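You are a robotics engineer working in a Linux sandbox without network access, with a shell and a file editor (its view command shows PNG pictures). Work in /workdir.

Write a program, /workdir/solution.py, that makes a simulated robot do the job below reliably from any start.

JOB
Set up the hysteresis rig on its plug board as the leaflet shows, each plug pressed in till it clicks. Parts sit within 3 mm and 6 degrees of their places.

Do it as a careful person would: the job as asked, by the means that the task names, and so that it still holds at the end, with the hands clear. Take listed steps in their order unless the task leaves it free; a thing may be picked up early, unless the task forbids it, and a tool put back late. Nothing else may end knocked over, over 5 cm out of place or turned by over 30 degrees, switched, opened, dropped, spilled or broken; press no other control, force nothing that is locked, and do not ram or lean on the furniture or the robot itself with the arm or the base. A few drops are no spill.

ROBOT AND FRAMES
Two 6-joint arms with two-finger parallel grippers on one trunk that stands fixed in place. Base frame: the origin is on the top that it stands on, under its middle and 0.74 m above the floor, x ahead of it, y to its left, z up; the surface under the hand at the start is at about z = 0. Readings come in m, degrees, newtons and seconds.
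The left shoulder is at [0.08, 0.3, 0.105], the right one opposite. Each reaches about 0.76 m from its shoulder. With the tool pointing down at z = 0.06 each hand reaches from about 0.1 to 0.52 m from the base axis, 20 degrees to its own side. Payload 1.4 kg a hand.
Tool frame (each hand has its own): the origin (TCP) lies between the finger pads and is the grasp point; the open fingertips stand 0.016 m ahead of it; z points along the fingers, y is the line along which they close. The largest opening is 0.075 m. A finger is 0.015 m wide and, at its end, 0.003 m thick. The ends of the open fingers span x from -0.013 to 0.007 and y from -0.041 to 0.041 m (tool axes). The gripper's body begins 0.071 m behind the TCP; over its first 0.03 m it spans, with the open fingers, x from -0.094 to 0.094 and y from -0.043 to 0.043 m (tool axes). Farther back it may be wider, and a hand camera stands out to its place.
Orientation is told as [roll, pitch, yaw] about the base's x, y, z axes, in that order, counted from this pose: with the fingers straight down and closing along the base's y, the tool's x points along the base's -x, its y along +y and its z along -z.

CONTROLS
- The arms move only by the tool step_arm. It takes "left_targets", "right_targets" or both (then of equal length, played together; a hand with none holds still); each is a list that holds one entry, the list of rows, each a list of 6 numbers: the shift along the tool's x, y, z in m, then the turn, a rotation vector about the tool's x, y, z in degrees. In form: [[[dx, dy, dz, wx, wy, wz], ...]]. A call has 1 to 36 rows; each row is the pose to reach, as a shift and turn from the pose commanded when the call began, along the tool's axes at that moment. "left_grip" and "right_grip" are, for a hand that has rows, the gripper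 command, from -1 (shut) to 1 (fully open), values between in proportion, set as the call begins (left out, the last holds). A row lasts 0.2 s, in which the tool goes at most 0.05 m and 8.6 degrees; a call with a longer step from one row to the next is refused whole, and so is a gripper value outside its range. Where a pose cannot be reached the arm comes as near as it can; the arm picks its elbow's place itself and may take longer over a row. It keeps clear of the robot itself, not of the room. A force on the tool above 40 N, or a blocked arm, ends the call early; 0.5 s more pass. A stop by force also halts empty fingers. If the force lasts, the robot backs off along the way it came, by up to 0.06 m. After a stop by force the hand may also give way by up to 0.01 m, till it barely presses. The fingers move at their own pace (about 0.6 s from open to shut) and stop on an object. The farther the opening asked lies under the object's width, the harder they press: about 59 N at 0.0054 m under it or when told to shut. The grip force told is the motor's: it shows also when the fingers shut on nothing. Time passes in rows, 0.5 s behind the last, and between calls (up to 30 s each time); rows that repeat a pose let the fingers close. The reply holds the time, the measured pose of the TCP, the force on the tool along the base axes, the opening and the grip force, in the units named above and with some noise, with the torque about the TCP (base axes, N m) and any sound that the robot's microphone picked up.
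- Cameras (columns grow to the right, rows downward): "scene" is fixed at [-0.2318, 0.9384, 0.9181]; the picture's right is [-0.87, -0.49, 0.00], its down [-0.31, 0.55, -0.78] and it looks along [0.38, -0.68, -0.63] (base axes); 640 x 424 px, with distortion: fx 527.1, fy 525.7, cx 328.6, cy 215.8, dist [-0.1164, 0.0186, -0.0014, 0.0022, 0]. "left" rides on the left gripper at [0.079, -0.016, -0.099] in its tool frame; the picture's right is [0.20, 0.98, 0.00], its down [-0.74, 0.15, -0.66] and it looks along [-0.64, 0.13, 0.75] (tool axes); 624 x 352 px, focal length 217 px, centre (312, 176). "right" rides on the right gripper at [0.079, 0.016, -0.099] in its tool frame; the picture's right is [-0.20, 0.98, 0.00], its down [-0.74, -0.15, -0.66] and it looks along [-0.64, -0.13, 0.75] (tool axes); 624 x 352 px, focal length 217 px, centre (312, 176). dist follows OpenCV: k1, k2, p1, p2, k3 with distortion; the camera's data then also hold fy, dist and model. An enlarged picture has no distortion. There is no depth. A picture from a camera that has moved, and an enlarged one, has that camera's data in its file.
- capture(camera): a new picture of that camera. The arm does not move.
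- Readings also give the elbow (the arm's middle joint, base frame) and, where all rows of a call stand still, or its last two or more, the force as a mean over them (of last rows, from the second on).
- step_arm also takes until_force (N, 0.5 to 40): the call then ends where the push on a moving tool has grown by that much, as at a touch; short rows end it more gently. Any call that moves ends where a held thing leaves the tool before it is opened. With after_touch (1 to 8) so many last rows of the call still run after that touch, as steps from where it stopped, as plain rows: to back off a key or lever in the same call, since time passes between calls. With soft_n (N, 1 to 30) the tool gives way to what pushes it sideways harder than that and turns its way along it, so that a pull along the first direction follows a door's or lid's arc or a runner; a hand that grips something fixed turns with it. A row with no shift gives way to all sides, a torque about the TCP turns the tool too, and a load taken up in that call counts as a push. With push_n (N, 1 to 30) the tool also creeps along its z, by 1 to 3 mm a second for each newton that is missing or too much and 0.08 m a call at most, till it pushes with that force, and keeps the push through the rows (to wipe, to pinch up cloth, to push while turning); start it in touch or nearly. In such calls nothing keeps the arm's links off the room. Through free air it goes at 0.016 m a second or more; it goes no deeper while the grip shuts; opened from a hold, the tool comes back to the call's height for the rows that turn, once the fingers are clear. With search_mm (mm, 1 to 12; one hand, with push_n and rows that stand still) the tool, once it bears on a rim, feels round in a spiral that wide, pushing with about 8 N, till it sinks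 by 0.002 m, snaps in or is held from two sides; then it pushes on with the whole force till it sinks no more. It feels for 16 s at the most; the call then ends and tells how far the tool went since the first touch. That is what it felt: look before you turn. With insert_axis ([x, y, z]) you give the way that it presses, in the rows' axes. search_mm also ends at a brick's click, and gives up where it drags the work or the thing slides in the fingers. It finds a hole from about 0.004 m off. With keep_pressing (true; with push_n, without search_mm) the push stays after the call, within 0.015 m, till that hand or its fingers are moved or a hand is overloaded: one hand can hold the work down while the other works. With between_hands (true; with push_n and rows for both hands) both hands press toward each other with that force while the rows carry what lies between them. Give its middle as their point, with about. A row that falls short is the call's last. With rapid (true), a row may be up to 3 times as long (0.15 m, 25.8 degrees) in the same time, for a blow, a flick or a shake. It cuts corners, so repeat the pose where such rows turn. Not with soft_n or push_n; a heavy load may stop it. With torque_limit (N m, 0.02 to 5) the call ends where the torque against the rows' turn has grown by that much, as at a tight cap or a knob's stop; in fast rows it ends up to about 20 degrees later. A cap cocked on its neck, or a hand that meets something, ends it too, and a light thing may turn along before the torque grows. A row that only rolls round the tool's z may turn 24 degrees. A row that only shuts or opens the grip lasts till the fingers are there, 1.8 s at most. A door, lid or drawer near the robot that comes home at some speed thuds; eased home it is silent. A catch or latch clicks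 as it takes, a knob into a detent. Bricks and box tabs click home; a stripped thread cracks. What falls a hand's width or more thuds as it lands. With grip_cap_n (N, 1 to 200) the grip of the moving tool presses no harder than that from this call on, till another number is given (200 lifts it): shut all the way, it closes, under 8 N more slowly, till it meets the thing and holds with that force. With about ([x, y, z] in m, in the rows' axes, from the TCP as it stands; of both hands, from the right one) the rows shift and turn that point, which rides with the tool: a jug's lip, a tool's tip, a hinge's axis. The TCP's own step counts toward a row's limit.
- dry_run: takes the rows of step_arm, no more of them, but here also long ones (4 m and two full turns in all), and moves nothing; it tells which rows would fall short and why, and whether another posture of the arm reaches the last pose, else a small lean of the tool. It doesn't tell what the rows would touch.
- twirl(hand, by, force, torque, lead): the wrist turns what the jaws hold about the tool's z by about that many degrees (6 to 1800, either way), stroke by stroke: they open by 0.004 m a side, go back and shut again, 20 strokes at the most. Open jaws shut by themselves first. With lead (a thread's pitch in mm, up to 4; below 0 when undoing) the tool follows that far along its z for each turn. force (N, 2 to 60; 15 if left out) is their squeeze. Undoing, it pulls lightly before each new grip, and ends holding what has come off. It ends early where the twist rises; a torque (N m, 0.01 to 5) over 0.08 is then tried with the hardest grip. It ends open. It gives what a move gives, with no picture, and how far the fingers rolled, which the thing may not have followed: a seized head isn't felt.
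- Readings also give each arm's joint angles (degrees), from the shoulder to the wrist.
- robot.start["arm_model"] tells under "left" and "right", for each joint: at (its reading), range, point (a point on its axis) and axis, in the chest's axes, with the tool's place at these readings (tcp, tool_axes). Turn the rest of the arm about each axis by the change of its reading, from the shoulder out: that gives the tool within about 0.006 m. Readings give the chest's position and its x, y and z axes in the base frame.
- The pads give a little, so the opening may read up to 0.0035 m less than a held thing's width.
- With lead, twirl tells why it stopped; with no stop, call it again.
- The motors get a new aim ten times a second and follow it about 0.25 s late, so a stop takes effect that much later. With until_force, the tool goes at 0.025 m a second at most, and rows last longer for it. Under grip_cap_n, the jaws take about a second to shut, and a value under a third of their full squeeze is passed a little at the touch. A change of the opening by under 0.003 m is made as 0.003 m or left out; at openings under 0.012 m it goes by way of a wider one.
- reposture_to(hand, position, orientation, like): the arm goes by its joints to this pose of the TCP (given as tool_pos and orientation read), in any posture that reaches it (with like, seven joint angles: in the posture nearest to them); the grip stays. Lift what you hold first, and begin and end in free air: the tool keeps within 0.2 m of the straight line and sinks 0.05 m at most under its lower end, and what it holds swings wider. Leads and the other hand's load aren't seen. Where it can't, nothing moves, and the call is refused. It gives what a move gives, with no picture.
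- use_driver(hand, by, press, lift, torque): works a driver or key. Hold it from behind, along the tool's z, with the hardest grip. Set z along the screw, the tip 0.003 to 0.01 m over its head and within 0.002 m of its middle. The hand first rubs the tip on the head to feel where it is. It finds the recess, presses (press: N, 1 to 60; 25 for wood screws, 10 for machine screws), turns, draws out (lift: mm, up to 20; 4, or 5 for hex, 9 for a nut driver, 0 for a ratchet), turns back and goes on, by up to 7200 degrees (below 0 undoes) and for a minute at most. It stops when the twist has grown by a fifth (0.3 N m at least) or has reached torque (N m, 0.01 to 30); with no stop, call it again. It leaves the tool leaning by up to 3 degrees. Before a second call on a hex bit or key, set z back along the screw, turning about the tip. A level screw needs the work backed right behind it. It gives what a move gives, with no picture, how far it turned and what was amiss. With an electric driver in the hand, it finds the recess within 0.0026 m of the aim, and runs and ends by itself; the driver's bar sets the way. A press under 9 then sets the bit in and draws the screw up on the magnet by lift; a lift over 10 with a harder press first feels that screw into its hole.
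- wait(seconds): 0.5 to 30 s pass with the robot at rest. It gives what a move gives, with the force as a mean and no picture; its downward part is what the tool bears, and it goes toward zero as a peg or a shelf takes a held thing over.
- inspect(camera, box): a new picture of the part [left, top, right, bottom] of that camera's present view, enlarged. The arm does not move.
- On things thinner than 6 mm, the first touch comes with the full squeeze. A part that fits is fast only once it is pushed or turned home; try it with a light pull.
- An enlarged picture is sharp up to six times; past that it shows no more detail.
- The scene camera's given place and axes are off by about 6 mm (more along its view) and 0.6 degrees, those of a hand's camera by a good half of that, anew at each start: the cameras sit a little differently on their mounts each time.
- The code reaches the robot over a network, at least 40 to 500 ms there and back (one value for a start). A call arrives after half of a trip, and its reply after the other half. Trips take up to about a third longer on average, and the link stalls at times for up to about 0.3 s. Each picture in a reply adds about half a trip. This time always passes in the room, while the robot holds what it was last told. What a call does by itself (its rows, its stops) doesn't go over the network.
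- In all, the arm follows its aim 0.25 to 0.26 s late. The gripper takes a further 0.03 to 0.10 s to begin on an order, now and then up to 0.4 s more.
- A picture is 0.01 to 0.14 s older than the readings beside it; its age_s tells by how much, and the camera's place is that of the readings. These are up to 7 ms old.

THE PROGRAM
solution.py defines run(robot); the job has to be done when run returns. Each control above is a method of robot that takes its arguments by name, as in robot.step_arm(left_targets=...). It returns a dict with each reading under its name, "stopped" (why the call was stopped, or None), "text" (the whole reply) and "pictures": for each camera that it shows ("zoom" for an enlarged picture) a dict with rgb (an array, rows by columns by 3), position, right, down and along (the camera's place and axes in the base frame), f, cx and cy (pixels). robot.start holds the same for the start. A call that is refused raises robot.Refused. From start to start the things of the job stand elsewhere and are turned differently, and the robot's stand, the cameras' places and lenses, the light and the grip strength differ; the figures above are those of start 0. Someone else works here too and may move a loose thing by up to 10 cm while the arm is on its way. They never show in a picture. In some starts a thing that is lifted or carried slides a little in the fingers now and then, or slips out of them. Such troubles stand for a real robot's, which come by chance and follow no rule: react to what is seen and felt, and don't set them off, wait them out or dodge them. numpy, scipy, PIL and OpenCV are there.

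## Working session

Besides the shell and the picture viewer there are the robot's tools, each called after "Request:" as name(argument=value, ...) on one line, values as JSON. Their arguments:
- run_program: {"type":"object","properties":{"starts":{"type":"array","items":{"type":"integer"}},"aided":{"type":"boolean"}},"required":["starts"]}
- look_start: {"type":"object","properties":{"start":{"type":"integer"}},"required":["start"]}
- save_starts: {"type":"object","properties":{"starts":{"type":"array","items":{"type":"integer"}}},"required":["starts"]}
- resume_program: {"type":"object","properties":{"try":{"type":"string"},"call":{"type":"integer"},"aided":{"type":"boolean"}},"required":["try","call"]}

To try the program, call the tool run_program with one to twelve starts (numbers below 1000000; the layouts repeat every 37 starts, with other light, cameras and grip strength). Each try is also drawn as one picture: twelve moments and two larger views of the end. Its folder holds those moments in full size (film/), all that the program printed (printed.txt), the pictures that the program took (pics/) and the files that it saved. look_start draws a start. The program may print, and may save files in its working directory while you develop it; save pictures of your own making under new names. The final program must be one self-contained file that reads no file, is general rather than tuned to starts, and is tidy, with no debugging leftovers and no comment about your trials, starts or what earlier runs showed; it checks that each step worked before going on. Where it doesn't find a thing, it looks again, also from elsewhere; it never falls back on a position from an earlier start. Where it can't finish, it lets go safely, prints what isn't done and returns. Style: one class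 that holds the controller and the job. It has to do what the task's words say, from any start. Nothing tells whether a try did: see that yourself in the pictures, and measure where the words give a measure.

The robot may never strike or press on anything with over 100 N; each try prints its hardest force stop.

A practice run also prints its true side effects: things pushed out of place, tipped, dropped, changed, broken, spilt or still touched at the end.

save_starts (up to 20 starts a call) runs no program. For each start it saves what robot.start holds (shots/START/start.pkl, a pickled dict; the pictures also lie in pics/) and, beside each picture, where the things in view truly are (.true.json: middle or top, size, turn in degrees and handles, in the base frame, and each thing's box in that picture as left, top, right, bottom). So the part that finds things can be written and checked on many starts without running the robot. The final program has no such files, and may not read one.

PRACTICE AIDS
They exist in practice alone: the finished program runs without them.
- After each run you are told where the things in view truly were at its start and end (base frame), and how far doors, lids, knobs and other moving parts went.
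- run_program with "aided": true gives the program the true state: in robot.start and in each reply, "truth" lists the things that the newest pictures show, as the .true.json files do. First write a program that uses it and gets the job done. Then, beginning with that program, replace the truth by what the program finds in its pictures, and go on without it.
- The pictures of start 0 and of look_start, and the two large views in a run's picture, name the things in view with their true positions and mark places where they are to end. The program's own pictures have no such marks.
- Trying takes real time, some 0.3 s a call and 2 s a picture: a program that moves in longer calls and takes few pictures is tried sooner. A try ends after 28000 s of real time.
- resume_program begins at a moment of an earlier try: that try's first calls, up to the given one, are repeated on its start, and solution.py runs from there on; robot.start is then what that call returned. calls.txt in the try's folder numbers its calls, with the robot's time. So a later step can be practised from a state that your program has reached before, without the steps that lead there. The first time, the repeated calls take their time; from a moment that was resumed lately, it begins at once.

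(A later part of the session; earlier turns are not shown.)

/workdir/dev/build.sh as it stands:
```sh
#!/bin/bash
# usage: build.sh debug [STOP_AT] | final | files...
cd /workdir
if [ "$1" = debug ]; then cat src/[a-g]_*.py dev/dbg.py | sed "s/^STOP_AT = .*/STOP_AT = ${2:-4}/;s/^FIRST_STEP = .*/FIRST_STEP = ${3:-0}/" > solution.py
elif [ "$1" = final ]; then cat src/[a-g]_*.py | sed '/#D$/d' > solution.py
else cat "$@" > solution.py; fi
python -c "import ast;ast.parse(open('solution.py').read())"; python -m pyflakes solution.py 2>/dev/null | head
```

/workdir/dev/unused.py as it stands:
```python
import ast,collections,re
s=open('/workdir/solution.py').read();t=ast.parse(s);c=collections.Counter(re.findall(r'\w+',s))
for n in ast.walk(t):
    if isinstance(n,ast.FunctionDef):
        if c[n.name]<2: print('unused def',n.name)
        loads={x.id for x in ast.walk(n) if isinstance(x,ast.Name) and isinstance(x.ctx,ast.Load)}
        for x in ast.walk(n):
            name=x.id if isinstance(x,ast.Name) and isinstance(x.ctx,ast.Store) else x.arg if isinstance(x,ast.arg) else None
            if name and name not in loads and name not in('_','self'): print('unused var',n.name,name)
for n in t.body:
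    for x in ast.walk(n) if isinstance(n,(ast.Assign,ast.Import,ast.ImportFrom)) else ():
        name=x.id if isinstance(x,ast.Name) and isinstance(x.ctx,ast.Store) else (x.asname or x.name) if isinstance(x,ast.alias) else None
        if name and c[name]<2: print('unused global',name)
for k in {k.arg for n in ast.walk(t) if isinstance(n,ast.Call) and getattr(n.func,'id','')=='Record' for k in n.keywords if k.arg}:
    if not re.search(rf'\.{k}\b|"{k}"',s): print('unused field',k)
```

View /workdir/viz/last.png

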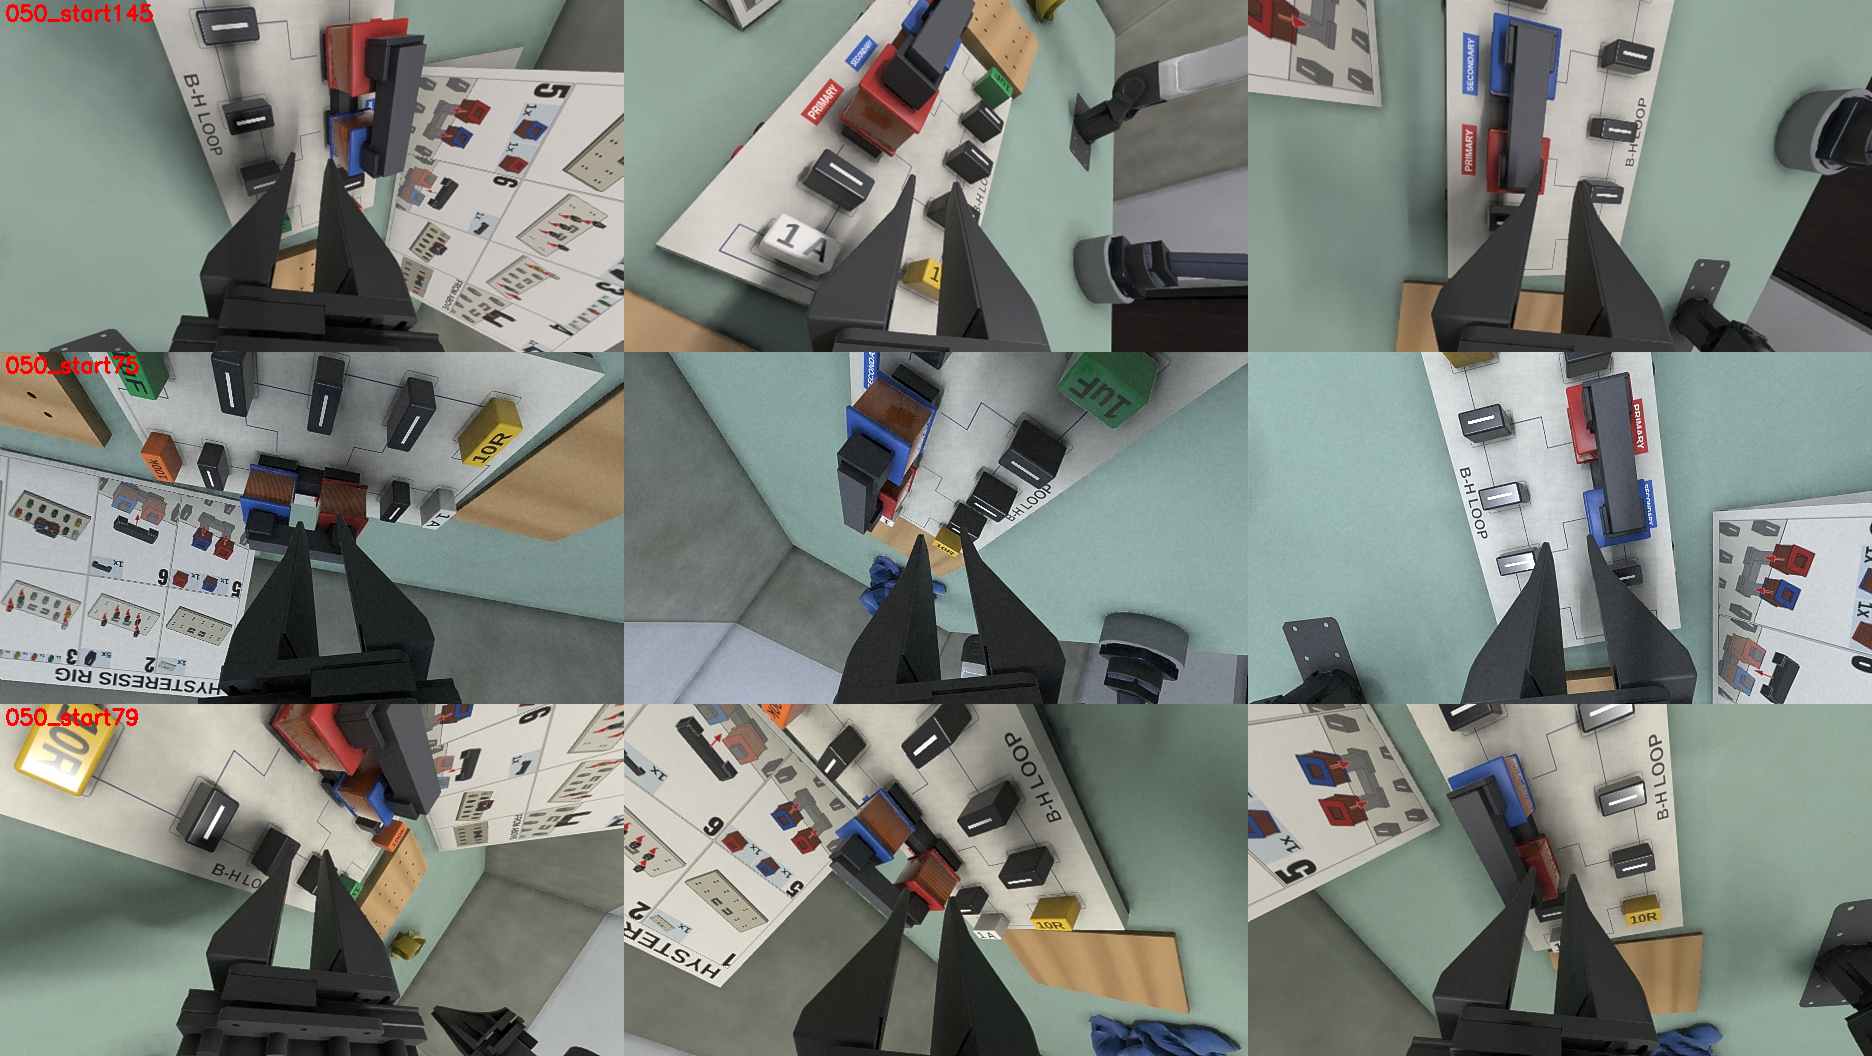

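```bash
cd /workdir; export OMP_NUM_THREADS=1; bash dev/build.sh final; python dev/unused.py; awk 'length>130' solution.py | head; grep -nE "trace|#D|open\(|pickle|import |print\(|^class " solution.py; cat src/a_geom.py src/b_shapes.py
```

```text
unused def run
unused def __init__
5:import itertools
6:from types import SimpleNamespace as Record
8:import cv2
9:import numpy as np
10:from scipy.spatial import ConvexHull
11:from scipy.spatial.transform import Rotation
12:from scipy.special import logsumexp
1311:class HysteresisRig:
1751:                alike = (np.linalg.norm(tools[:, :3, 3], axis=1) < 0.02) & (np.trace(tools[:, :3, :3], axis1=1, axis2=2) > 2.85)
2136:                print("Looking again:", trouble)
2150:        print("Not in place: " + ", ".join(undone) if undone else "The hysteresis rig is set up.")
2156:            print("While taking the hands clear:", trouble)
"""Sets up the hysteresis rig on its plug board.

Poses are 4 x 4 matrices in the table's frame, in metres; shapes are written in millimetres and angles in degrees.
"""
import itertools
from types import SimpleNamespace as Record

import cv2
import numpy as np
from scipy.spatial import ConvexHull
from scipy.spatial.transform import Rotation
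from scipy.special import logsumexp

MM = 1e-3
DEG = np.pi / 180
HANDS = ("left", "right")
SIDE = {"left": 1, "right": -1}
OTHER = {"left": "right", "right": "left"}


# ---------------------------------------------------------------- poses

def shift(x=0.0, y=0.0, z=0.0):
    pose = np.eye(4)
    pose[:3, 3] = x, y, z
    return pose


def turn(axis, degrees):
    """Rotation about axis 0, 1 or 2; an array of angles gives an array of poses."""
    angle = np.asarray(degrees, float) * DEG
    pose = np.zeros(angle.shape + (4, 4))
    i, j = (axis + 1) % 3, (axis + 2) % 3
    pose[..., axis, axis] = pose[..., 3, 3] = 1
    pose[..., i, i] = pose[..., j, j] = np.cos(angle)
    pose[..., j, i] = np.sin(angle)
    pose[..., i, j] = -np.sin(angle)
    return pose


def inverse(pose):
    return np.linalg.inv(pose)


def pose_of(twist):
    """Pose from a shift and a rotation vector."""
    pose = shift(*twist[:3])
    pose[:3, :3] = cv2.Rodrigues(np.array(twist[3:], float))[0]
    return pose


def twist_of(pose):
    return np.r_[pose[:3, 3], Rotation.from_matrix(pose[:3, :3]).as_rotvec()]


def apart(a, b):
    """Distance and angle between two poses."""
    twist = twist_of(inverse(a) @ b)
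    return np.linalg.norm(twist[:3]), np.linalg.norm(twist[3:]) / DEG


def carry(pose, points):
    return points @ np.swapaxes(pose[..., :3, :3], -1, -2) + pose[..., None, :3, 3]


def unit(vectors):
    return vectors / (np.linalg.norm(vectors, axis=-1, keepdims=True) + 1e-12)


def stiffness(millimetres, degrees):
    """Information matrix of a pose from its standard deviations, given for all axes or for each."""
    return np.diag(np.r_[np.ones(3) * millimetres * MM, np.ones(3) * degrees * DEG] ** -2.0)


def loosened(information, slack):
    """What is left of a measurement's information when its viewpoint has this slack (an information matrix)."""
    return information - information @ np.linalg.solve(information + slack, information)


DOWN = turn(1, 180)


# ---------------------------------------------------------------- the arms

UPPER_ARM, FOREARM, FOREARM_BEND, WRIST, HAND, CRANK = 0.264, 0.2523, 13.77, 0.0739, 0.1666, 0.043
JOINT_LOW = np.array([-100, -85, 8, -88, -88, -118.0])
JOINT_HIGH = np.array([100, 110, 170, 88, 88, 118.0])
LINK_MASSES = ((1, 1.2, 0.13), (2, 1.0, 0.125), (3, 0.45, 0.06), (4, 0.4, 0.03), (5, 0.7, 0.075))


def arm_root(hand):
    return np.array([0.06, 0.3 * SIDE[hand], 0.105])


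def link_poses(hand, joints):
    """Poses of the six links and of the tool."""
    q = np.moveaxis(np.asarray(joints, float), -1, 0)
    steps = (shift(*arm_root(hand)) @ turn(2, q[0]), shift(x=0.02) @ turn(1, q[1]),
             shift(z=UPPER_ARM) @ turn(1, q[2] - FOREARM_BEND), shift(z=FOREARM) @ turn(1, q[3] + FOREARM_BEND),
             shift(z=WRIST) @ turn(0, q[4]), turn(2, -q[5]), shift(CRANK, 0, HAND))
    return list(itertools.accumulate(steps, np.matmul))


def forward(hand, joints):
    return link_poses(hand, joints)[-1]


def backward(hand, tool):
    """Joint angles for one tool pose or many; NaN where the arm is too short."""
    wrist = tool[..., :3, 3] - HAND * tool[..., :3, 2] - CRANK * tool[..., :3, 0] - arm_root(hand)
    swing = np.arctan2(wrist[..., 1], wrist[..., 0]) / DEG
    local = turn(2, -swing) @ tool
    lean = -np.arcsin(np.clip(local[..., 1, 2], -1, 1)) / DEG
    pitch = np.arctan2(local[..., 0, 2], local[..., 2, 2]) % (2 * np.pi)
    rest = turn(0, -lean) @ turn(1, -pitch / DEG) @ local
    roll = -np.arctan2(rest[..., 1, 0], rest[..., 0, 0]) / DEG
    out = np.hypot(wrist[..., 0], wrist[..., 1]) - 0.02 - WRIST * np.sin(pitch)
    up = wrist[..., 2] - WRIST * np.cos(pitch)
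    cosine = (out ** 2 + up ** 2 - UPPER_ARM ** 2 - FOREARM ** 2) / (2 * UPPER_ARM * FOREARM)
    bend = np.arccos(np.where(abs(cosine) < 1, cosine, np.nan))
    shoulder = (np.arctan2(out, up) - np.arctan2(FOREARM * np.sin(bend), UPPER_ARM + FOREARM * np.cos(bend))) / DEG
    elbow = bend / DEG + FOREARM_BEND
    return np.stack([swing, shoulder, elbow, pitch / DEG - shoulder - elbow, lean, roll], -1)


def joint_room(joints):
    """Degrees left to the nearest joint limit; a nearly straight elbow counts as one."""
    room = np.minimum(joints - JOINT_LOW, JOINT_HIGH - joints)
    room[..., 2] = np.minimum(room[..., 2], joints[..., 2] - FOREARM_BEND - 14)
    return np.nan_to_num(room.min(-1), nan=-99)


def gravity_torques(hand, joints):
    links = link_poses(hand, joints)
    torques = np.zeros(np.shape(joints))
    for joint, column in ((1, 1), (2, 1), (3, 1), (4, 0)):
        axis = links[joint][..., :3, column]
        for link, mass, along in LINK_MASSES[joint - 1:]:
            lever = links[link][..., :3, 3] + along * links[link][..., :3, 2] - links[joint][..., :3, 3]
            torques[..., joint] += 9.81 * mass * (axis[..., 1] * lever[..., 0] - axis[..., 0] * lever[..., 1])
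    return torques


# ---------------------------------------------------------------- shapes

TABLE_COLOUR = np.array([0.86, 1.0, 0.945])
# Tones are redness, yellowness and brightness, once the camera's colour cast is taken out.
PALETTE = {"table": [(-0.14, -0.02, 0.78), (-0.14, -0.02, 0.55), (-0.15, 0, 0.36)],
           "white": [(0, 0.01, 1), (0, 0, 0.75), (0.01, 0.02, 0.56), (0.07, 0.13, 0.55)],
           "dark": [(-0.01, -0.03, 0.15), (-0.03, -0.06, 0.38), (0.1, 0.2, 0.16), (-0.09, 0, 0.2), (0.04, 0.08, 0.27)],
           "wood": [(0.12, 0.26, 0.92), (0.17, 0.36, 0.85), (0.17, 0.36, 0.6), (0.16, 0.33, 0.4)],
           "yellow": [(0.1, 0.6, 0.85), (0.14, 0.9, 0.8), (0.2, 1.3, 0.6), (0.12, 0.8, 0.45), (0.22, 1.1, 0.45)],
           "orange": [(0.45, 0.55, 0.9), (0.58, 0.8, 0.85), (0.67, 1, 0.6), (0.56, 0.75, 0.5), (0.38, 0.53, 0.5),
                      (0.42, 0.5, 0.25)],
           "green": [(-0.4, 0.05, 0.7), (-0.65, 0.1, 0.5), (-0.45, 0.27, 0.3), (-0.4, 0.1, 0.35)],
           "red": [(0.6, 0.28, 0.85), (0.85, 0.47, 0.75), (1, 0.6, 0.55), (0.72, 0.42, 0.4)],
           "blue": [(-0.22, -0.45, 0.8), (-0.4, -0.75, 0.75), (-0.3, -0.6, 0.35)]}
LABEL = {name: index for index, name in enumerate([*PALETTE, "unseen", "metal", "paper"])}
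CORNERS = np.array(list(itertools.product((-1, 1), repeat=3)), float)
OUTLINE, CREASE, DARK_INSIDE, DARK_LINE = range(4)


def convex(points):
    """A convex solid as its corners and outward planes."""
    points = np.array(points, float)
    return Record(corners=points, planes=np.unique(ConvexHull(points).equations.round(6), axis=0))


def placed(solids, pose):
    back = inverse(pose)
    return [Record(corners=carry(pose, s.corners), planes=s.planes @ back) for s in solids]


def clearance(points, solids):
    """How far each point lies outside of the nearest solid (a lower bound, negative inside)."""
    result = np.full(points.shape[:-1], 1.0)
    low, high = points.reshape(-1, 3).min(0) - 0.03, points.reshape(-1, 3).max(0) + 0.03
    for solid in solids:
        a, b = solid.corners.min(0), solid.corners.max(0)
        if (a > high).any() or (b < low).any():
            continue
        near = ((points > a - 0.03) & (points < b + 0.03)).all(-1)
        result[near] = np.minimum(result[near], (points[near] @ solid.planes[:, :3].T + solid.planes[:, 3]).max(-1))
    return result


def hidden(eye, points, solids, margin=0.0, short=0.0):
    """Which points cannot be seen from the eye; the solids grow by margin and the sight lines stop short."""
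    result = np.zeros(len(points), bool)
    rays = points - eye
    length = np.linalg.norm(rays, axis=1)
    rays = rays / length[:, None]
    for solid in solids:
        middle = solid.corners.mean(0)
        radius = np.linalg.norm(solid.corners - middle, axis=1).max() + 2 * max(margin, 0)
        along = rays @ (middle - eye)
        near = np.flatnonzero(((middle - eye) @ (middle - eye) - along ** 2 < radius ** 2)
                              & (along - radius < length) & ~result)
        if len(near):
            height = solid.planes[:, :3] @ eye + solid.planes[:, 3] - margin
            slope = rays[near] @ solid.planes[:, :3].T + 1e-12
            enter = np.where(slope < 0, -height / slope, 0.004).max(1)
            leave = np.where(slope > 0, -height / slope, 9).min(1)
            result[near] = enter < np.minimum(leave, length[near] - short)
    return result


def stroke(path, kind, step=4.0):
    """Marks along a printed line or colour border; the dark side of a border is on the left."""
    marks = []
    for a, b in zip(np.array(path[:-1], float), np.array(path[1:], float)):
        count = max(1, round(np.linalg.norm(b - a) / step))
        marks += [np.r_[(a + (b - a) * (i + 0.5) / count) * MM, unit(b - a), kind] for i in range(count)]
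    return marks


def dot(x, y, z, radius):
    return [np.r_[np.array([x + radius * np.cos(a), y + radius * np.sin(a), z]) * MM, -np.sin(a), np.cos(a), 0, DARK_INSIDE]
            for a in np.arange(8) * np.pi / 4]


def spread_out(points, count):
    """The indices of so many of the points, as far from one another as can be."""
    chosen, distance = [], np.full(len(points), 9.0)
    for _ in range(count):
        chosen.append(distance.argmax())
        distance = np.minimum(distance, np.linalg.norm(points - points[chosen[-1]], axis=1))
    return np.array(chosen)


def build(blocks, marks=(), step=2.5, probed_above=-99):
    """A shape from blocks (x0, x1, y0, y1, z0, z1, edge radius, colour) and marks printed on faces that look up."""
    spans = np.sort(np.array([b[:6] for b in blocks], float).reshape(-1, 3, 2), axis=2) * MM
    middles, halves = spans.mean(2), (spans[..., 1] - spans[..., 0]) / 2
    solids = [convex(m + h * CORNERS) for m, h in zip(middles, halves)]
    edges, colours = [], []
    for middle, half, block in zip(middles, halves, blocks):
        radius = block[6] * MM
        for axis, s, t in itertools.product(range(3), (-1, 1), (-1, 1)):
            along, a, b = np.eye(3)[axis], s * np.eye(3)[(axis + 1) % 3], t * np.eye(3)[(axis + 2) % 3]
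            length = 2 * (half[axis] - radius)
            count = round(length / (step * MM))
            for i in range(count):
                point = middle + (a + b) * half + along * length * ((i + 0.5) / count - 0.5)
                probes = point + 0.2 * MM * np.array([a - b, b - a, a + b])
                if (abs(probes[:, None] - middles) < halves).all(2).any():
                    continue
                edges.append(np.r_[point - (a + b) * radius, along, a, b, radius])
                colours.append(LABEL[block[7]])
    edges, colours = np.array(edges), np.array(colours)
    outward = edges[:, 6:9] + edges[:, 9:12]
    skin = edges[:, :3] + outward * edges[:, 12:]
    plain = colours == colours[0]
    probes = np.flatnonzero(plain & (skin[:, 2] > probed_above * MM))
    probes = probes[spread_out(skin[probes], 36)]
    return Record(solids=solids, edges=edges, colours=colours, marks=np.array(marks).reshape(-1, 7), skin=skin,
                  outline=np.concatenate([skin[spread_out(skin, 70)]] + [s.corners for s in solids]),
                  inner=skin[probes] - outward[probes] * 1.5 * MM, outer=skin[probes] + outward[probes] * 3.5 * MM,
                  half=np.ptp(skin[plain], axis=0) / 2, middle=(skin[plain].min(0) + skin[plain].max(0)) / 2)


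BOARD_TOP, BLOCK_TOP, TRAY_TOP = 26, 20, 8
SOCKETS = {"link": [(-92, 40), (92, 40), (-60, -52), (0, -52), (60, -52)],
           "white": [(-140, 40)], "yellow": [(-120, -52)], "orange": [(140, 40)], "green": [(120, -52)]}
COILS = {"red": -34, "blue": 34}
CRADLE_Y = 40
BLOCK_SOCKETS = list(itertools.product((-52, 0, 52), (-66, 0, 66)))


def board_shape():
    z = BOARD_TOP
    blocks = [(-165, 165, -95, 95, 10, z, 0, "white")]
    wires = [[(-116, -61.5), (-64, -61.5)], [(-56, -61.5), (-4, -61.5)], [(4, -42.5), (56, -42.5)], [(64, -61.5), (116, -61.5)]]
    marks = []
    for s in (-1, 1):
        blocks += [(s * 44.7, s * 49.5, 24.5, 55.5, z, 38, 0, "dark"), (s * 14, s * 44.7, 24.5, 29.3, z, 38, 0, "dark"),
                   (s * 14, s * 44.7, 50.7, 55.5, z, 38, 0, "dark")]
        wires += [[(s * x, y) for x, y in wire] for wire in (
            [(140, 54), (140, 72), (157, 72), (157, -15), (120, -15), (120, -38)], [(88, 49.5), (56, 49.5)],
            [(136, 30.5), (96, 30.5)], [(34, 18), (34, -5), (60, -5), (60, -38)])]
    for wire in wires:
        marks += stroke([(x, y, z) for x, y in wire], DARK_LINE)
    for x, y in sum(SOCKETS.values(), []):
        marks += dot(x, y - 9.5, z, 2.1) + dot(x, y + 9.5, z, 2.1)
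    return build(blocks, marks, step=5)


def block_shape():
    marks = [m for x, y in BLOCK_SOCKETS for d in (-9.5, 9.5) for m in dot(x, y + d, BLOCK_TOP, 2.3)]
    return build([(-85, 85, -105, 105, 0, BLOCK_TOP, 1, "wood")], marks, step=5)


def plug_shape(colour):
    pins = [(-2, 2, y - 2, y + 2, -14, 0, 1.9, "metal") for y in (-9.5, 9.5)]
    bar = [(-1.15, 1.15, -10.8, 10.8, 27.8, 28.05, 0, "white")] if colour == "dark" else []
    return build([(-8.87, 8.87, -17.9, 17.9, 0, 27.8, 2.3, colour)] + pins + bar, step=2)


def coil_shape(colour):
    blocks = []
    for z0, z1, outer, tint in ((-20, -16.6, 21.5, colour), (-16.6, 16.6, 20.3, "metal"), (16.6, 20, 21.5, colour)):
        for s in (-1, 1):
            blocks += [(-outer, outer, s * 10.6, s * outer, z0, z1, 0, tint), (s * 10.6, s * outer, -10.6, 10.6, z0, z1, 0, tint)]
    return build(blocks, probed_above=19)


def core_shape():
    return build([(-44, 44, -10, 10, 0, 20, 0.4, "dark")] + [(s * 24, s * 44, -10, 10, 20, 70, 0.4, "dark") for s in (-1, 1)])


def yoke_shape():
    blocks = [(-44, 44, -10, 10, 0, 20, 0.4, "dark")]
    for s in (-1, 1):
        blocks += [(s * 44, s * 47.8, -13.8, 13.8, -7, 12, 0.7, "dark")]
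        blocks += [(s * 26, s * 44, t * 10, t * 13.8, -7, 12, 0.7, "dark") for t in (-1, 1)]
    return build(blocks)


def leaflet_shape():
    lines = [[(x, -145, 0), (x, 118, 0)] for x in (-103, -2, 100)] + [[(-203, y, 0), (200, y, 0)] for y in (-13.5, 118.5)]
    marks = [mark for line in lines for mark in stroke(line, DARK_LINE, 12)]
    return build([(-212, 212, -152.5, 152.5, -4, 0, 0, "white")], marks, step=8)


SHAPES = {"board": board_shape(), "leaflet": leaflet_shape(), "block": block_shape(),
          "tray": build([(-85, 85, -105, 105, 0, TRAY_TOP, 2.8, "wood")], step=5),
          "link": plug_shape("dark"), "core": core_shape(), "yoke": yoke_shape(),
          **{colour: plug_shape(colour) for colour in ("white", "yellow", "orange", "green")},
          **{colour: coil_shape(colour) for colour in ("red", "blue")}}


def finger_solids(side):
    """A finger whose pad lies at y = 0, from its cross-sections (z, back edge, thickness)."""
    sections = ((16, -5, 3), (-14, -32, 8), (-38, -57, 17.5), (-53, -94, 23), (-69, -94, 25))
    return [convex([np.array([x, side * y, z]) * MM for z, back, thick in pair for x in (back, 7) for y in (0, thick)])
            for pair in zip(sections, sections[1:])]


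def cuboid(x0, x1, y0, y1, z0, z1):
    return convex(np.array(list(itertools.product((x0, x1), (y0, y1), (z0, z1)))) * MM)


# The trunk, and the foot and the base of each arm.
FIXTURES = [cuboid(-120, 45, -50, 50, 0, 400), *(cuboid(20, 100, y - 102, y + 102, 0, 20) for y in (-300, 300)),
            *(cuboid(15, 110, y - 50, y + 50, 0, 150) for y in (-300, 300))]
FINGERS = {side: finger_solids(side) for side in (-1, 1)}
PALM = [cuboid(-94, 7, -43, 43, -90, -60), cuboid(-94, -14, -29, 29, -195, -90)]
CAMERA_PLACE = {hand: np.array([79.05, -16.4 * s, -99.45]) * MM for hand, s in SIDE.items()}
CAMERA = {hand: [cuboid(68, 97, -16 * s - 14, -16 * s + 14, -123, -94)] for hand, s in SIDE.items()}
STALK = {hand: [cuboid(-14, 68, -8 * s - 12, -8 * s + 12, -124, -104)] for hand, s in SIDE.items()}


def gripper_solids(width):
    return placed(FINGERS[-1], shift(y=-width / 2)) + placed(FINGERS[1], shift(y=width / 2)) + PALM
```

```bash
cd /workdir; cat src/c_vision.py src/d_calib.py
```

```text
# ---------------------------------------------------------------- pictures and colours

TONE_LOW, TONE_STEP, TONE_COUNT = np.array([-1, -1.2, 0]), np.array([0.02, 0.04, 0.04]), (115, 75, 32)


def label_table():
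    tones = TONE_LOW + TONE_STEP * (np.moveaxis(np.indices(TONE_COUNT), 0, -1) + 0.5)
    distances = [np.min([(((tones - tone) / (0.06, 0.09, 0.14)) ** 2).sum(-1) for tone in own], 0) for own in PALETTE.values()]
    return np.argmin(distances, 0).astype(np.uint8)


LABEL_TABLE = label_table()


def labelled(rgb, cast, gain=1.0):
    colours = cv2.GaussianBlur(rgb.astype(np.float32), (0, 0), 1.0) / cast.astype(np.float32)
    colours *= 0.8 / max(np.percentile(colours[::4, ::4].max(2), 88), 120)
    red, green, blue = np.moveaxis(np.log(colours + 0.04), 2, 0)
    tones = red - green, (red + green) / 2 - blue, gain * colours.max(2)
    return LABEL_TABLE[tuple(np.clip((tone - low) / step, 0, count - 1).astype(int)
                             for tone, low, step, count in zip(tones, TONE_LOW, TONE_STEP, TONE_COUNT))]


def colour_cast(views):
    """The camera's cast, from the commonest greenish colour where the table is."""
    spots = np.mgrid[0.1:0.5:0.01, -0.5:0.5:0.01, 0:1].reshape(3, -1).T
    colours = []
    for view in views:
        pixels, depth = project(view, carry(inverse(view.pose), spots))
        colours.append(sample(view.blurred, pixels[None])[0, in_picture(view, pixels) & (depth > 0.1)])
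    colours = np.concatenate(colours) + 1.0
    ratios = (colours / colours[:, 1:2])[colours[:, 1] > 100]
    ratios = ratios[(abs(ratios - TABLE_COLOUR) < 0.13).all(1)]
    trials = ratios[::len(ratios) // 200 + 1]
    near = abs(ratios - trials[:, None]).max(2) < 0.02
    return ratios[near[near.sum(1).argmax()]].mean(0) / TABLE_COLOUR


def paint(view, solids, margin):
    """Marks the pixels that these solids cover as unseen."""
    mask = np.zeros_like(view.labels)
    for solid in solids:
        pixels, depth = project(view, carry(inverse(view.pose), solid.corners))
        if depth.min() > 0.02:
            cv2.fillConvexPoly(mask, cv2.convexHull(pixels.round().astype(np.int32)), 1)
    size = 2 * round(margin * view.f / 0.12) + 1
    view.labels[cv2.dilate(mask, np.ones((size, size), np.uint8)) > 0] = LABEL["unseen"]


def lit_for(view, shape):
    """The view as it is labelled for this shape: a bright thing may lie in the hand's shadow."""
    return view if shape.colours[0] == LABEL["dark"] else Record(**{**vars(view), "labels": view.pale})


def labels_at(view, pixels):
    height, width = view.labels.shape
    column, row = np.moveaxis(np.clip(pixels, -1, 9999).round().astype(int), -1, 0)
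    inside = (column >= 0) & (column < width) & (row >= 0) & (row < height)
    return np.where(inside, view.labels[row % height, column % width], LABEL["unseen"])


# ---------------------------------------------------------------- fitting shapes to pictures

GRAZING = 0.22  # A face seen flatter than this mirrors what lies behind it, so that its far edge does not show.
SWELLING = 0.15 * MM


def project(view, points):
    """Pixels and depths of points given in the camera's frame."""
    depth = np.maximum(points[..., 2], 1e-3)
    return points[..., :2] / depth[..., None] * view.f + view.centre, depth


def sample(image, pixels):
    flat = pixels.reshape(-1, pixels.shape[-2], 2).astype(np.float32)
    values = cv2.remap(image, flat, None, cv2.INTER_LINEAR, borderMode=cv2.BORDER_REPLICATE)
    return values.reshape(pixels.shape[:-1] + image.shape[2:])


def in_picture(view, pixels, border=3):
    return (pixels > border).all(-1) & (pixels < np.array(view.image.shape[1::-1]) - 1 - border).all(-1)


def features(view, shape, pose, obstacles):
    """The edges and marks of a shape that this view shows: points, directions, outward normals (shape's frame), kinds."""
    relative = inverse(view.pose) @ pose
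    eye = inverse(relative)[:3, 3]
    point, along, a, b, radius = np.split(shape.edges, (3, 6, 9, 12), axis=1)
    sight = unit(eye - point)
    face_a, face_b = (sight * a).sum(1), (sight * b).sum(1)
    outline = face_a * face_b < 0
    normal = unit(np.cross(along, sight))
    normal *= np.sign((normal * (a + b)).sum(1, keepdims=True))
    crease = unit(a * np.where(face_a < GRAZING, 4, 1)[:, None] + b * np.where(face_b < GRAZING, 4, 1)[:, None])
    point = point + radius * np.where(outline[:, None], normal, crease)
    keep = np.maximum(face_a, face_b) > GRAZING
    marks = shape.marks[unit(eye - shape.marks[:, :3])[:, 2] > 0.3]
    found = Record(point=np.r_[point[keep], marks[:, :3]], along=np.r_[along[keep], marks[:, 3:6]],
                   normal=np.r_[normal[keep], np.cross(marks[:, 3:6], (0, 0, 1))],
                   kind=np.r_[np.where(outline, OUTLINE, CREASE)[keep], marks[:, 6]],
                   colour=np.r_[shape.colours[keep], np.full(len(marks), shape.colours[0])])
    pixels, depth = project(view, carry(relative, found.point))
    keep = in_picture(view, pixels) & (depth > 0.03)
    beside = found.point + found.normal * 0.3 * MM * (found.kind == OUTLINE)[:, None]
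    keep[keep] = ~hidden(eye, beside[keep], shape.solids, -0.1 * MM, 3 * MM * (radius.max() > 0))
    keep[keep] = ~hidden(view.pose[:3, 3], carry(pose, found.point[keep]), obstacles, 0.7 * MM, 4 * MM)
    return Record(**{name: values[keep] for name, values in vars(found).items()})


def match(view, found, relative, reach):
    """Looks for each feature within reach of where it should be: where it is, across which direction, and how clearly."""
    pixels, depth = project(view, carry(relative, found.point))
    tangent = unit(project(view, carry(relative, found.point + found.along * 0.1 * MM))[0] - pixels)
    across = tangent[:, ::-1] * (1, -1)
    outward = project(view, carry(relative, found.point + found.normal * 0.1 * MM))[0] - pixels
    across *= np.where((across * outward).sum(1) < 0, -1, 1)[:, None]
    span = max(2.0, reach * view.f / np.median(depth))
    step = max(0.6, span / 12)
    count = int(np.ceil(span / step))
    offsets = np.arange(-count - 4, count + 5) * step
    line = pixels[:, None] + offsets[:, None] * across[:, None]
    image = view.image if step < 1.5 else view.blurred
    profile = sum(sample(image, line + k * max(step, 1) * tangent[:, None]) / 765 for k in (-1, 0, 1))
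    grey = profile.mean(2)
    level = 2 * grey.mean(1, keepdims=True) + 0.25
    slope = (profile[:, 4:-2] - profile[:, 2:-4]) / level[..., None]
    kind = found.kind[:, None]
    response = np.where(kind == DARK_LINE, (np.minimum(grey[:, :-6], grey[:, 6:]) * 0.5 + (grey[:, :-6] + grey[:, 6:]) / 4
                                            - grey[:, 3:-3]) / level,
                        np.where(kind == DARK_INSIDE, slope.mean(2), np.sqrt((slope ** 2).mean(2))))
    strength = response[:, 1:-1] * ((response[:, 1:-1] >= response[:, :-2]) & (response[:, 1:-1] > response[:, 2:]))
    strength = np.maximum(strength, 0)
    alike = labels_at(view, line) == found.colour[:, None]
    plain = (found.kind != OUTLINE)[:, None] | (found.colour == LABEL["metal"])[:, None]
    inside, outside = alike[:, :-8] | plain, alike[:, 8:] & ~plain
    preference = np.where(inside, np.where(outside, 0.4, 1), 0.15)
    best = (np.sqrt(strength * preference) * np.exp(-0.5 * (offsets[4:-4] / span) ** 2)).argmax(1)
    rows = np.arange(len(best))
    low, peak, high = (response[rows, best + k] for k in range(3))
    offset = offsets[4:-4][best] + step * np.clip((high - low) / (2 * (2 * peak - low - high) + 1e-9), -0.5, 0.5)
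    pixels = pixels + offset[:, None] * across
    around = (labels_at(view, pixels + 30 * outward) == found.colour) & (labels_at(view, pixels - 80 * outward) == found.colour)
    fitting = np.where(found.kind >= DARK_INSIDE, 0.1 + 0.9 * around, 0.4 + 0.6 * inside[rows, best])
    clear = np.clip((strength[rows, best] - 0.008) / 0.03, 0, 1) * in_picture(view, pixels, 1) * fitting
    return Record(point=found.point, pixel=pixels, across=across, clear=clear, edge=found.kind <= CREASE,
                  weight=np.where((found.kind == CREASE) | (found.colour == LABEL["metal"]), 0.4, 1.0))


def normal_equations(view, matches, relative, tolerance):
    """Information, gradient and share of agreeing matches for a small motion of the shape in its own frame."""
    camera = carry(relative, matches.point)
    pixels, depth = project(view, camera)
    scale = depth / view.f
    error = ((matches.pixel - pixels) * matches.across).sum(1) * scale
    push = np.c_[matches.across, -(matches.across * camera[:, :2]).sum(1) / depth] @ relative[:3, :3]
    jacobian = np.c_[push, np.cross(matches.point, push)]
    noise = np.hypot(0.15 * MM, 0.3 * scale)
    agree = matches.clear * np.maximum(0, 1 - (error / np.maximum(tolerance, 4 * noise)) ** 2) ** 2
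    weight = agree * matches.weight / noise ** 2 * min(1, 40 / len(error))
    # Light and blur move all of a shape's edges in or out alike, so its size tells little about its distance.
    common = weight * matches.edge / np.sqrt(weight @ matches.edge + SWELLING ** -2)
    weighted = jacobian.T * weight - np.outer(common @ jacobian, common)
    return weighted @ jacobian, weighted @ error, agree @ matches.weight, matches.weight.sum()


def fit(views, shape, pose, prior, reaches, obstacles=(), slack=None, anchor=None):
    """Moves a shape until its edges lie on those of the pictures.

    prior is the information about the anchor pose (the first pose if none is given), reaches are the search ranges
    of the rounds in millimetres, and slack is the information about each view's own pose.
    """
    anchor = pose if anchor is None else anchor
    information, agreeing, total, seen_from = np.zeros((6, 6)), 0, 0, None
    tracks = [Record(view=view, back=inverse(view.pose), play=np.zeros(6)) for view in views]
    for reach in reaches:
        if seen_from is None or apart(seen_from, pose)[0] > 2 * MM or apart(seen_from, pose)[1] > 3:
            seen_from = pose
            for track in tracks:
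                track.found = features(track.view, shape, pose, list(obstacles) + track.view.obstacles)
            showing = [track for track in tracks if len(track.found.point) > 5]
        for track in showing:
            track.matches = match(track.view, track.found, track.back @ pose @ pose_of(track.play), reach * MM)
        for tolerance in (1.4, 0.7):
            information, gradient, agreeing, total = np.zeros((6, 6)), np.zeros(6), 0, 0
            for track in showing:
                h, g, good, count = normal_equations(track.view, track.matches, track.back @ pose @ pose_of(track.play),
                                                     tolerance * reach * MM)
                if slack is not None:
                    track.h, track.g = h, g + h @ track.play
                    h, g = loosened(h, slack), track.g - h @ np.linalg.solve(h + slack, track.g)
                information, gradient, agreeing, total = information + h, gradient + g, agreeing + good, total + count
            step = np.linalg.solve(information + prior, gradient + prior @ twist_of(inverse(pose) @ anchor))
            pose = pose @ pose_of(step)
            for track in showing if slack is not None else ():
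                track.play = np.linalg.solve(track.h + slack, track.g - track.h @ step)
    return Record(pose=pose, information=information, count=total, score=agreeing / (total + 5))


def adjoint(pose):
    """Takes a small motion from the pose's own frame to the frame that it is given in."""
    rotation = pose[:3, :3]
    return np.block([[rotation, np.cross(pose[:3, 3], rotation.T).T], [np.zeros((3, 3)), rotation]])


def colour_share(views, shape, pose, obstacles):
    """How much of the shape's visible surface has the shape's colour, and on how many points that rests."""
    points, own, count = carry(pose, shape.inner), 0, 0
    for view in views:
        labels = labels_at(view, project(view, carry(inverse(view.pose), points))[0])
        seen = (labels != LABEL["unseen"]) & ~hidden(view.pose[:3, 3], points, obstacles)
        seen &= ~hidden(view.pose[:3, 3], points, placed(shape.solids, pose), short=6 * MM)
        own, count = own + (labels[seen] == shape.colours[0]).sum(), count + seen.sum()
    return own / max(count, 1), count


def refit(view, shape, pose, frame, millimetres, degrees, obstacles, rng):
    """The best fit in one view near a pose that is known to so much along and about the frame's axes."""
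    view, local = lit_for(view, shape), inverse(frame) @ pose
    information = stiffness(millimetres, degrees)
    prior = adjoint(local).T @ information @ adjoint(local)
    reach = np.clip(1.5 * np.max(millimetres), 2, 6)

    def merit(trial):
        """The fewer edges show, the likelier they are to fit somewhere else by chance."""
        step = twist_of(inverse(pose) @ trial.pose)
        return trial.score - (0.002 + 0.5 / (trials[0].count + 10)) * step @ prior @ step

    trials = [fit([view], shape, pose, prior, (reach, 0.6 * reach, 1.5, 1), obstacles)]
    while len(trials) < (6 if max(map(merit, trials)) > 0.6 else 30):
        start = frame @ pose_of(rng.normal(0, 1.1, 6) * np.diag(information) ** -0.5) @ local
        trials.append(fit([view], shape, start, prior, (min(reach, 3), 2, 1.5, 1), obstacles, anchor=pose))
    found = max(trials, key=merit)
    found.share = colour_share([view], shape, found.pose, obstacles)[0]
    found.merit = merit(found) + 0.3 * found.share
    return found


# ---------------------------------------------------------------- where the hands truly are

STAND_SPREAD = np.r_[5 * MM, 5 * MM, 5 * MM, 1.5 * DEG, 1.5 * DEG, 0.5 * DEG]
OFFSET_SPREAD = 2.0
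SAG, SAG_SPREAD = np.array([0, 0.05, 0.06, 0.22, 0.9, 0]), np.array([0, 0.04, 0.05, 0.2, 0.5, 0])
MOUNT_SPREAD = np.r_[4 * MM, 4 * MM, 5 * MM, 0.35 * DEG, 0.35 * DEG, 0.35 * DEG]
ERROR_COUNT = 42


def arm_errors(errors, hand):
    """The stand's pose, the joints' offsets and sag, and the camera's shift, from errors counted in their spreads."""
    own = errors[6 + 18 * HANDS.index(hand):]
    return Record(hand=hand, stand=pose_of(errors[:6] * STAND_SPREAD), offset=own[:6] * OFFSET_SPREAD,
                  sag=SAG + own[6:12] * SAG_SPREAD, mount=pose_of(own[12:18] * MOUNT_SPREAD))


def true_links(arm, joints):
    """Where the links and the tool truly are at these joint readings."""
    return [arm.stand @ link for link in link_poses(arm.hand, joints + arm.offset + arm.sag * gravity_torques(arm.hand, joints))]


def true_tool(arm, joints):
    return true_links(arm, joints)[-1]


def joints_for(arm, tool):
    """The joint readings at which the tool truly has this pose."""
    joints = backward(arm.hand, inverse(arm.stand) @ tool) - arm.offset
    return joints - arm.sag * gravity_torques(arm.hand, joints)


def calibrate(errors, slabs, sightings, mounts):
    """The errors and the slabs' places that best explain the sightings of the slabs."""
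    names = list(slabs)
    groups = []
    for hand, name in itertools.product(HANDS, names):
        own = [s for s in sightings if (s.hand, s.name) == (hand, name)]
        if own:
            groups.append((hand, name, *(np.array([getattr(s, key) for s in own]) for key in ("joints", "seen", "root"))))

    def places(x):
        return {name: slabs[name] @ shift(*step[:2] * 0.1) @ turn(2, step[2] * 20)
                for name, step in zip(names, x[ERROR_COUNT:].reshape(-1, 3))}

    def misses(x):
        arms, place, result = {hand: arm_errors(x, hand) for hand in HANDS}, places(x), []
        for hand, name, joints, seen, root in groups:
            miss = inverse(place[name]) @ true_tool(arms[hand], joints) @ mounts[hand] @ arms[hand].mount @ seen
            twist = np.c_[miss[:, :3, 3], (miss - miss.swapaxes(1, 2))[:, (2, 0, 1), (1, 2, 0)] / 2]
            result.append((root @ twist[..., None])[..., 0])
        return np.concatenate(result)

    x = np.r_[errors, np.zeros(3 * len(names))]
    for bound in (300, 30, 10, 5, 4, 4):
        miss = misses(x)
        weight = np.repeat(1 / (1 + (miss ** 2).sum(1) / bound ** 2), 6)
        jacobian = np.stack([(misses(x + step) - miss).ravel() * 1e3 for step in np.eye(len(x)) * 1e-3], 1)
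        x = x - np.linalg.solve((jacobian.T * weight) @ jacobian + np.eye(len(x)), jacobian.T @ (weight * miss.ravel()) + x)
    return x[:ERROR_COUNT], places(x), np.linalg.norm(misses(x), axis=1)
```

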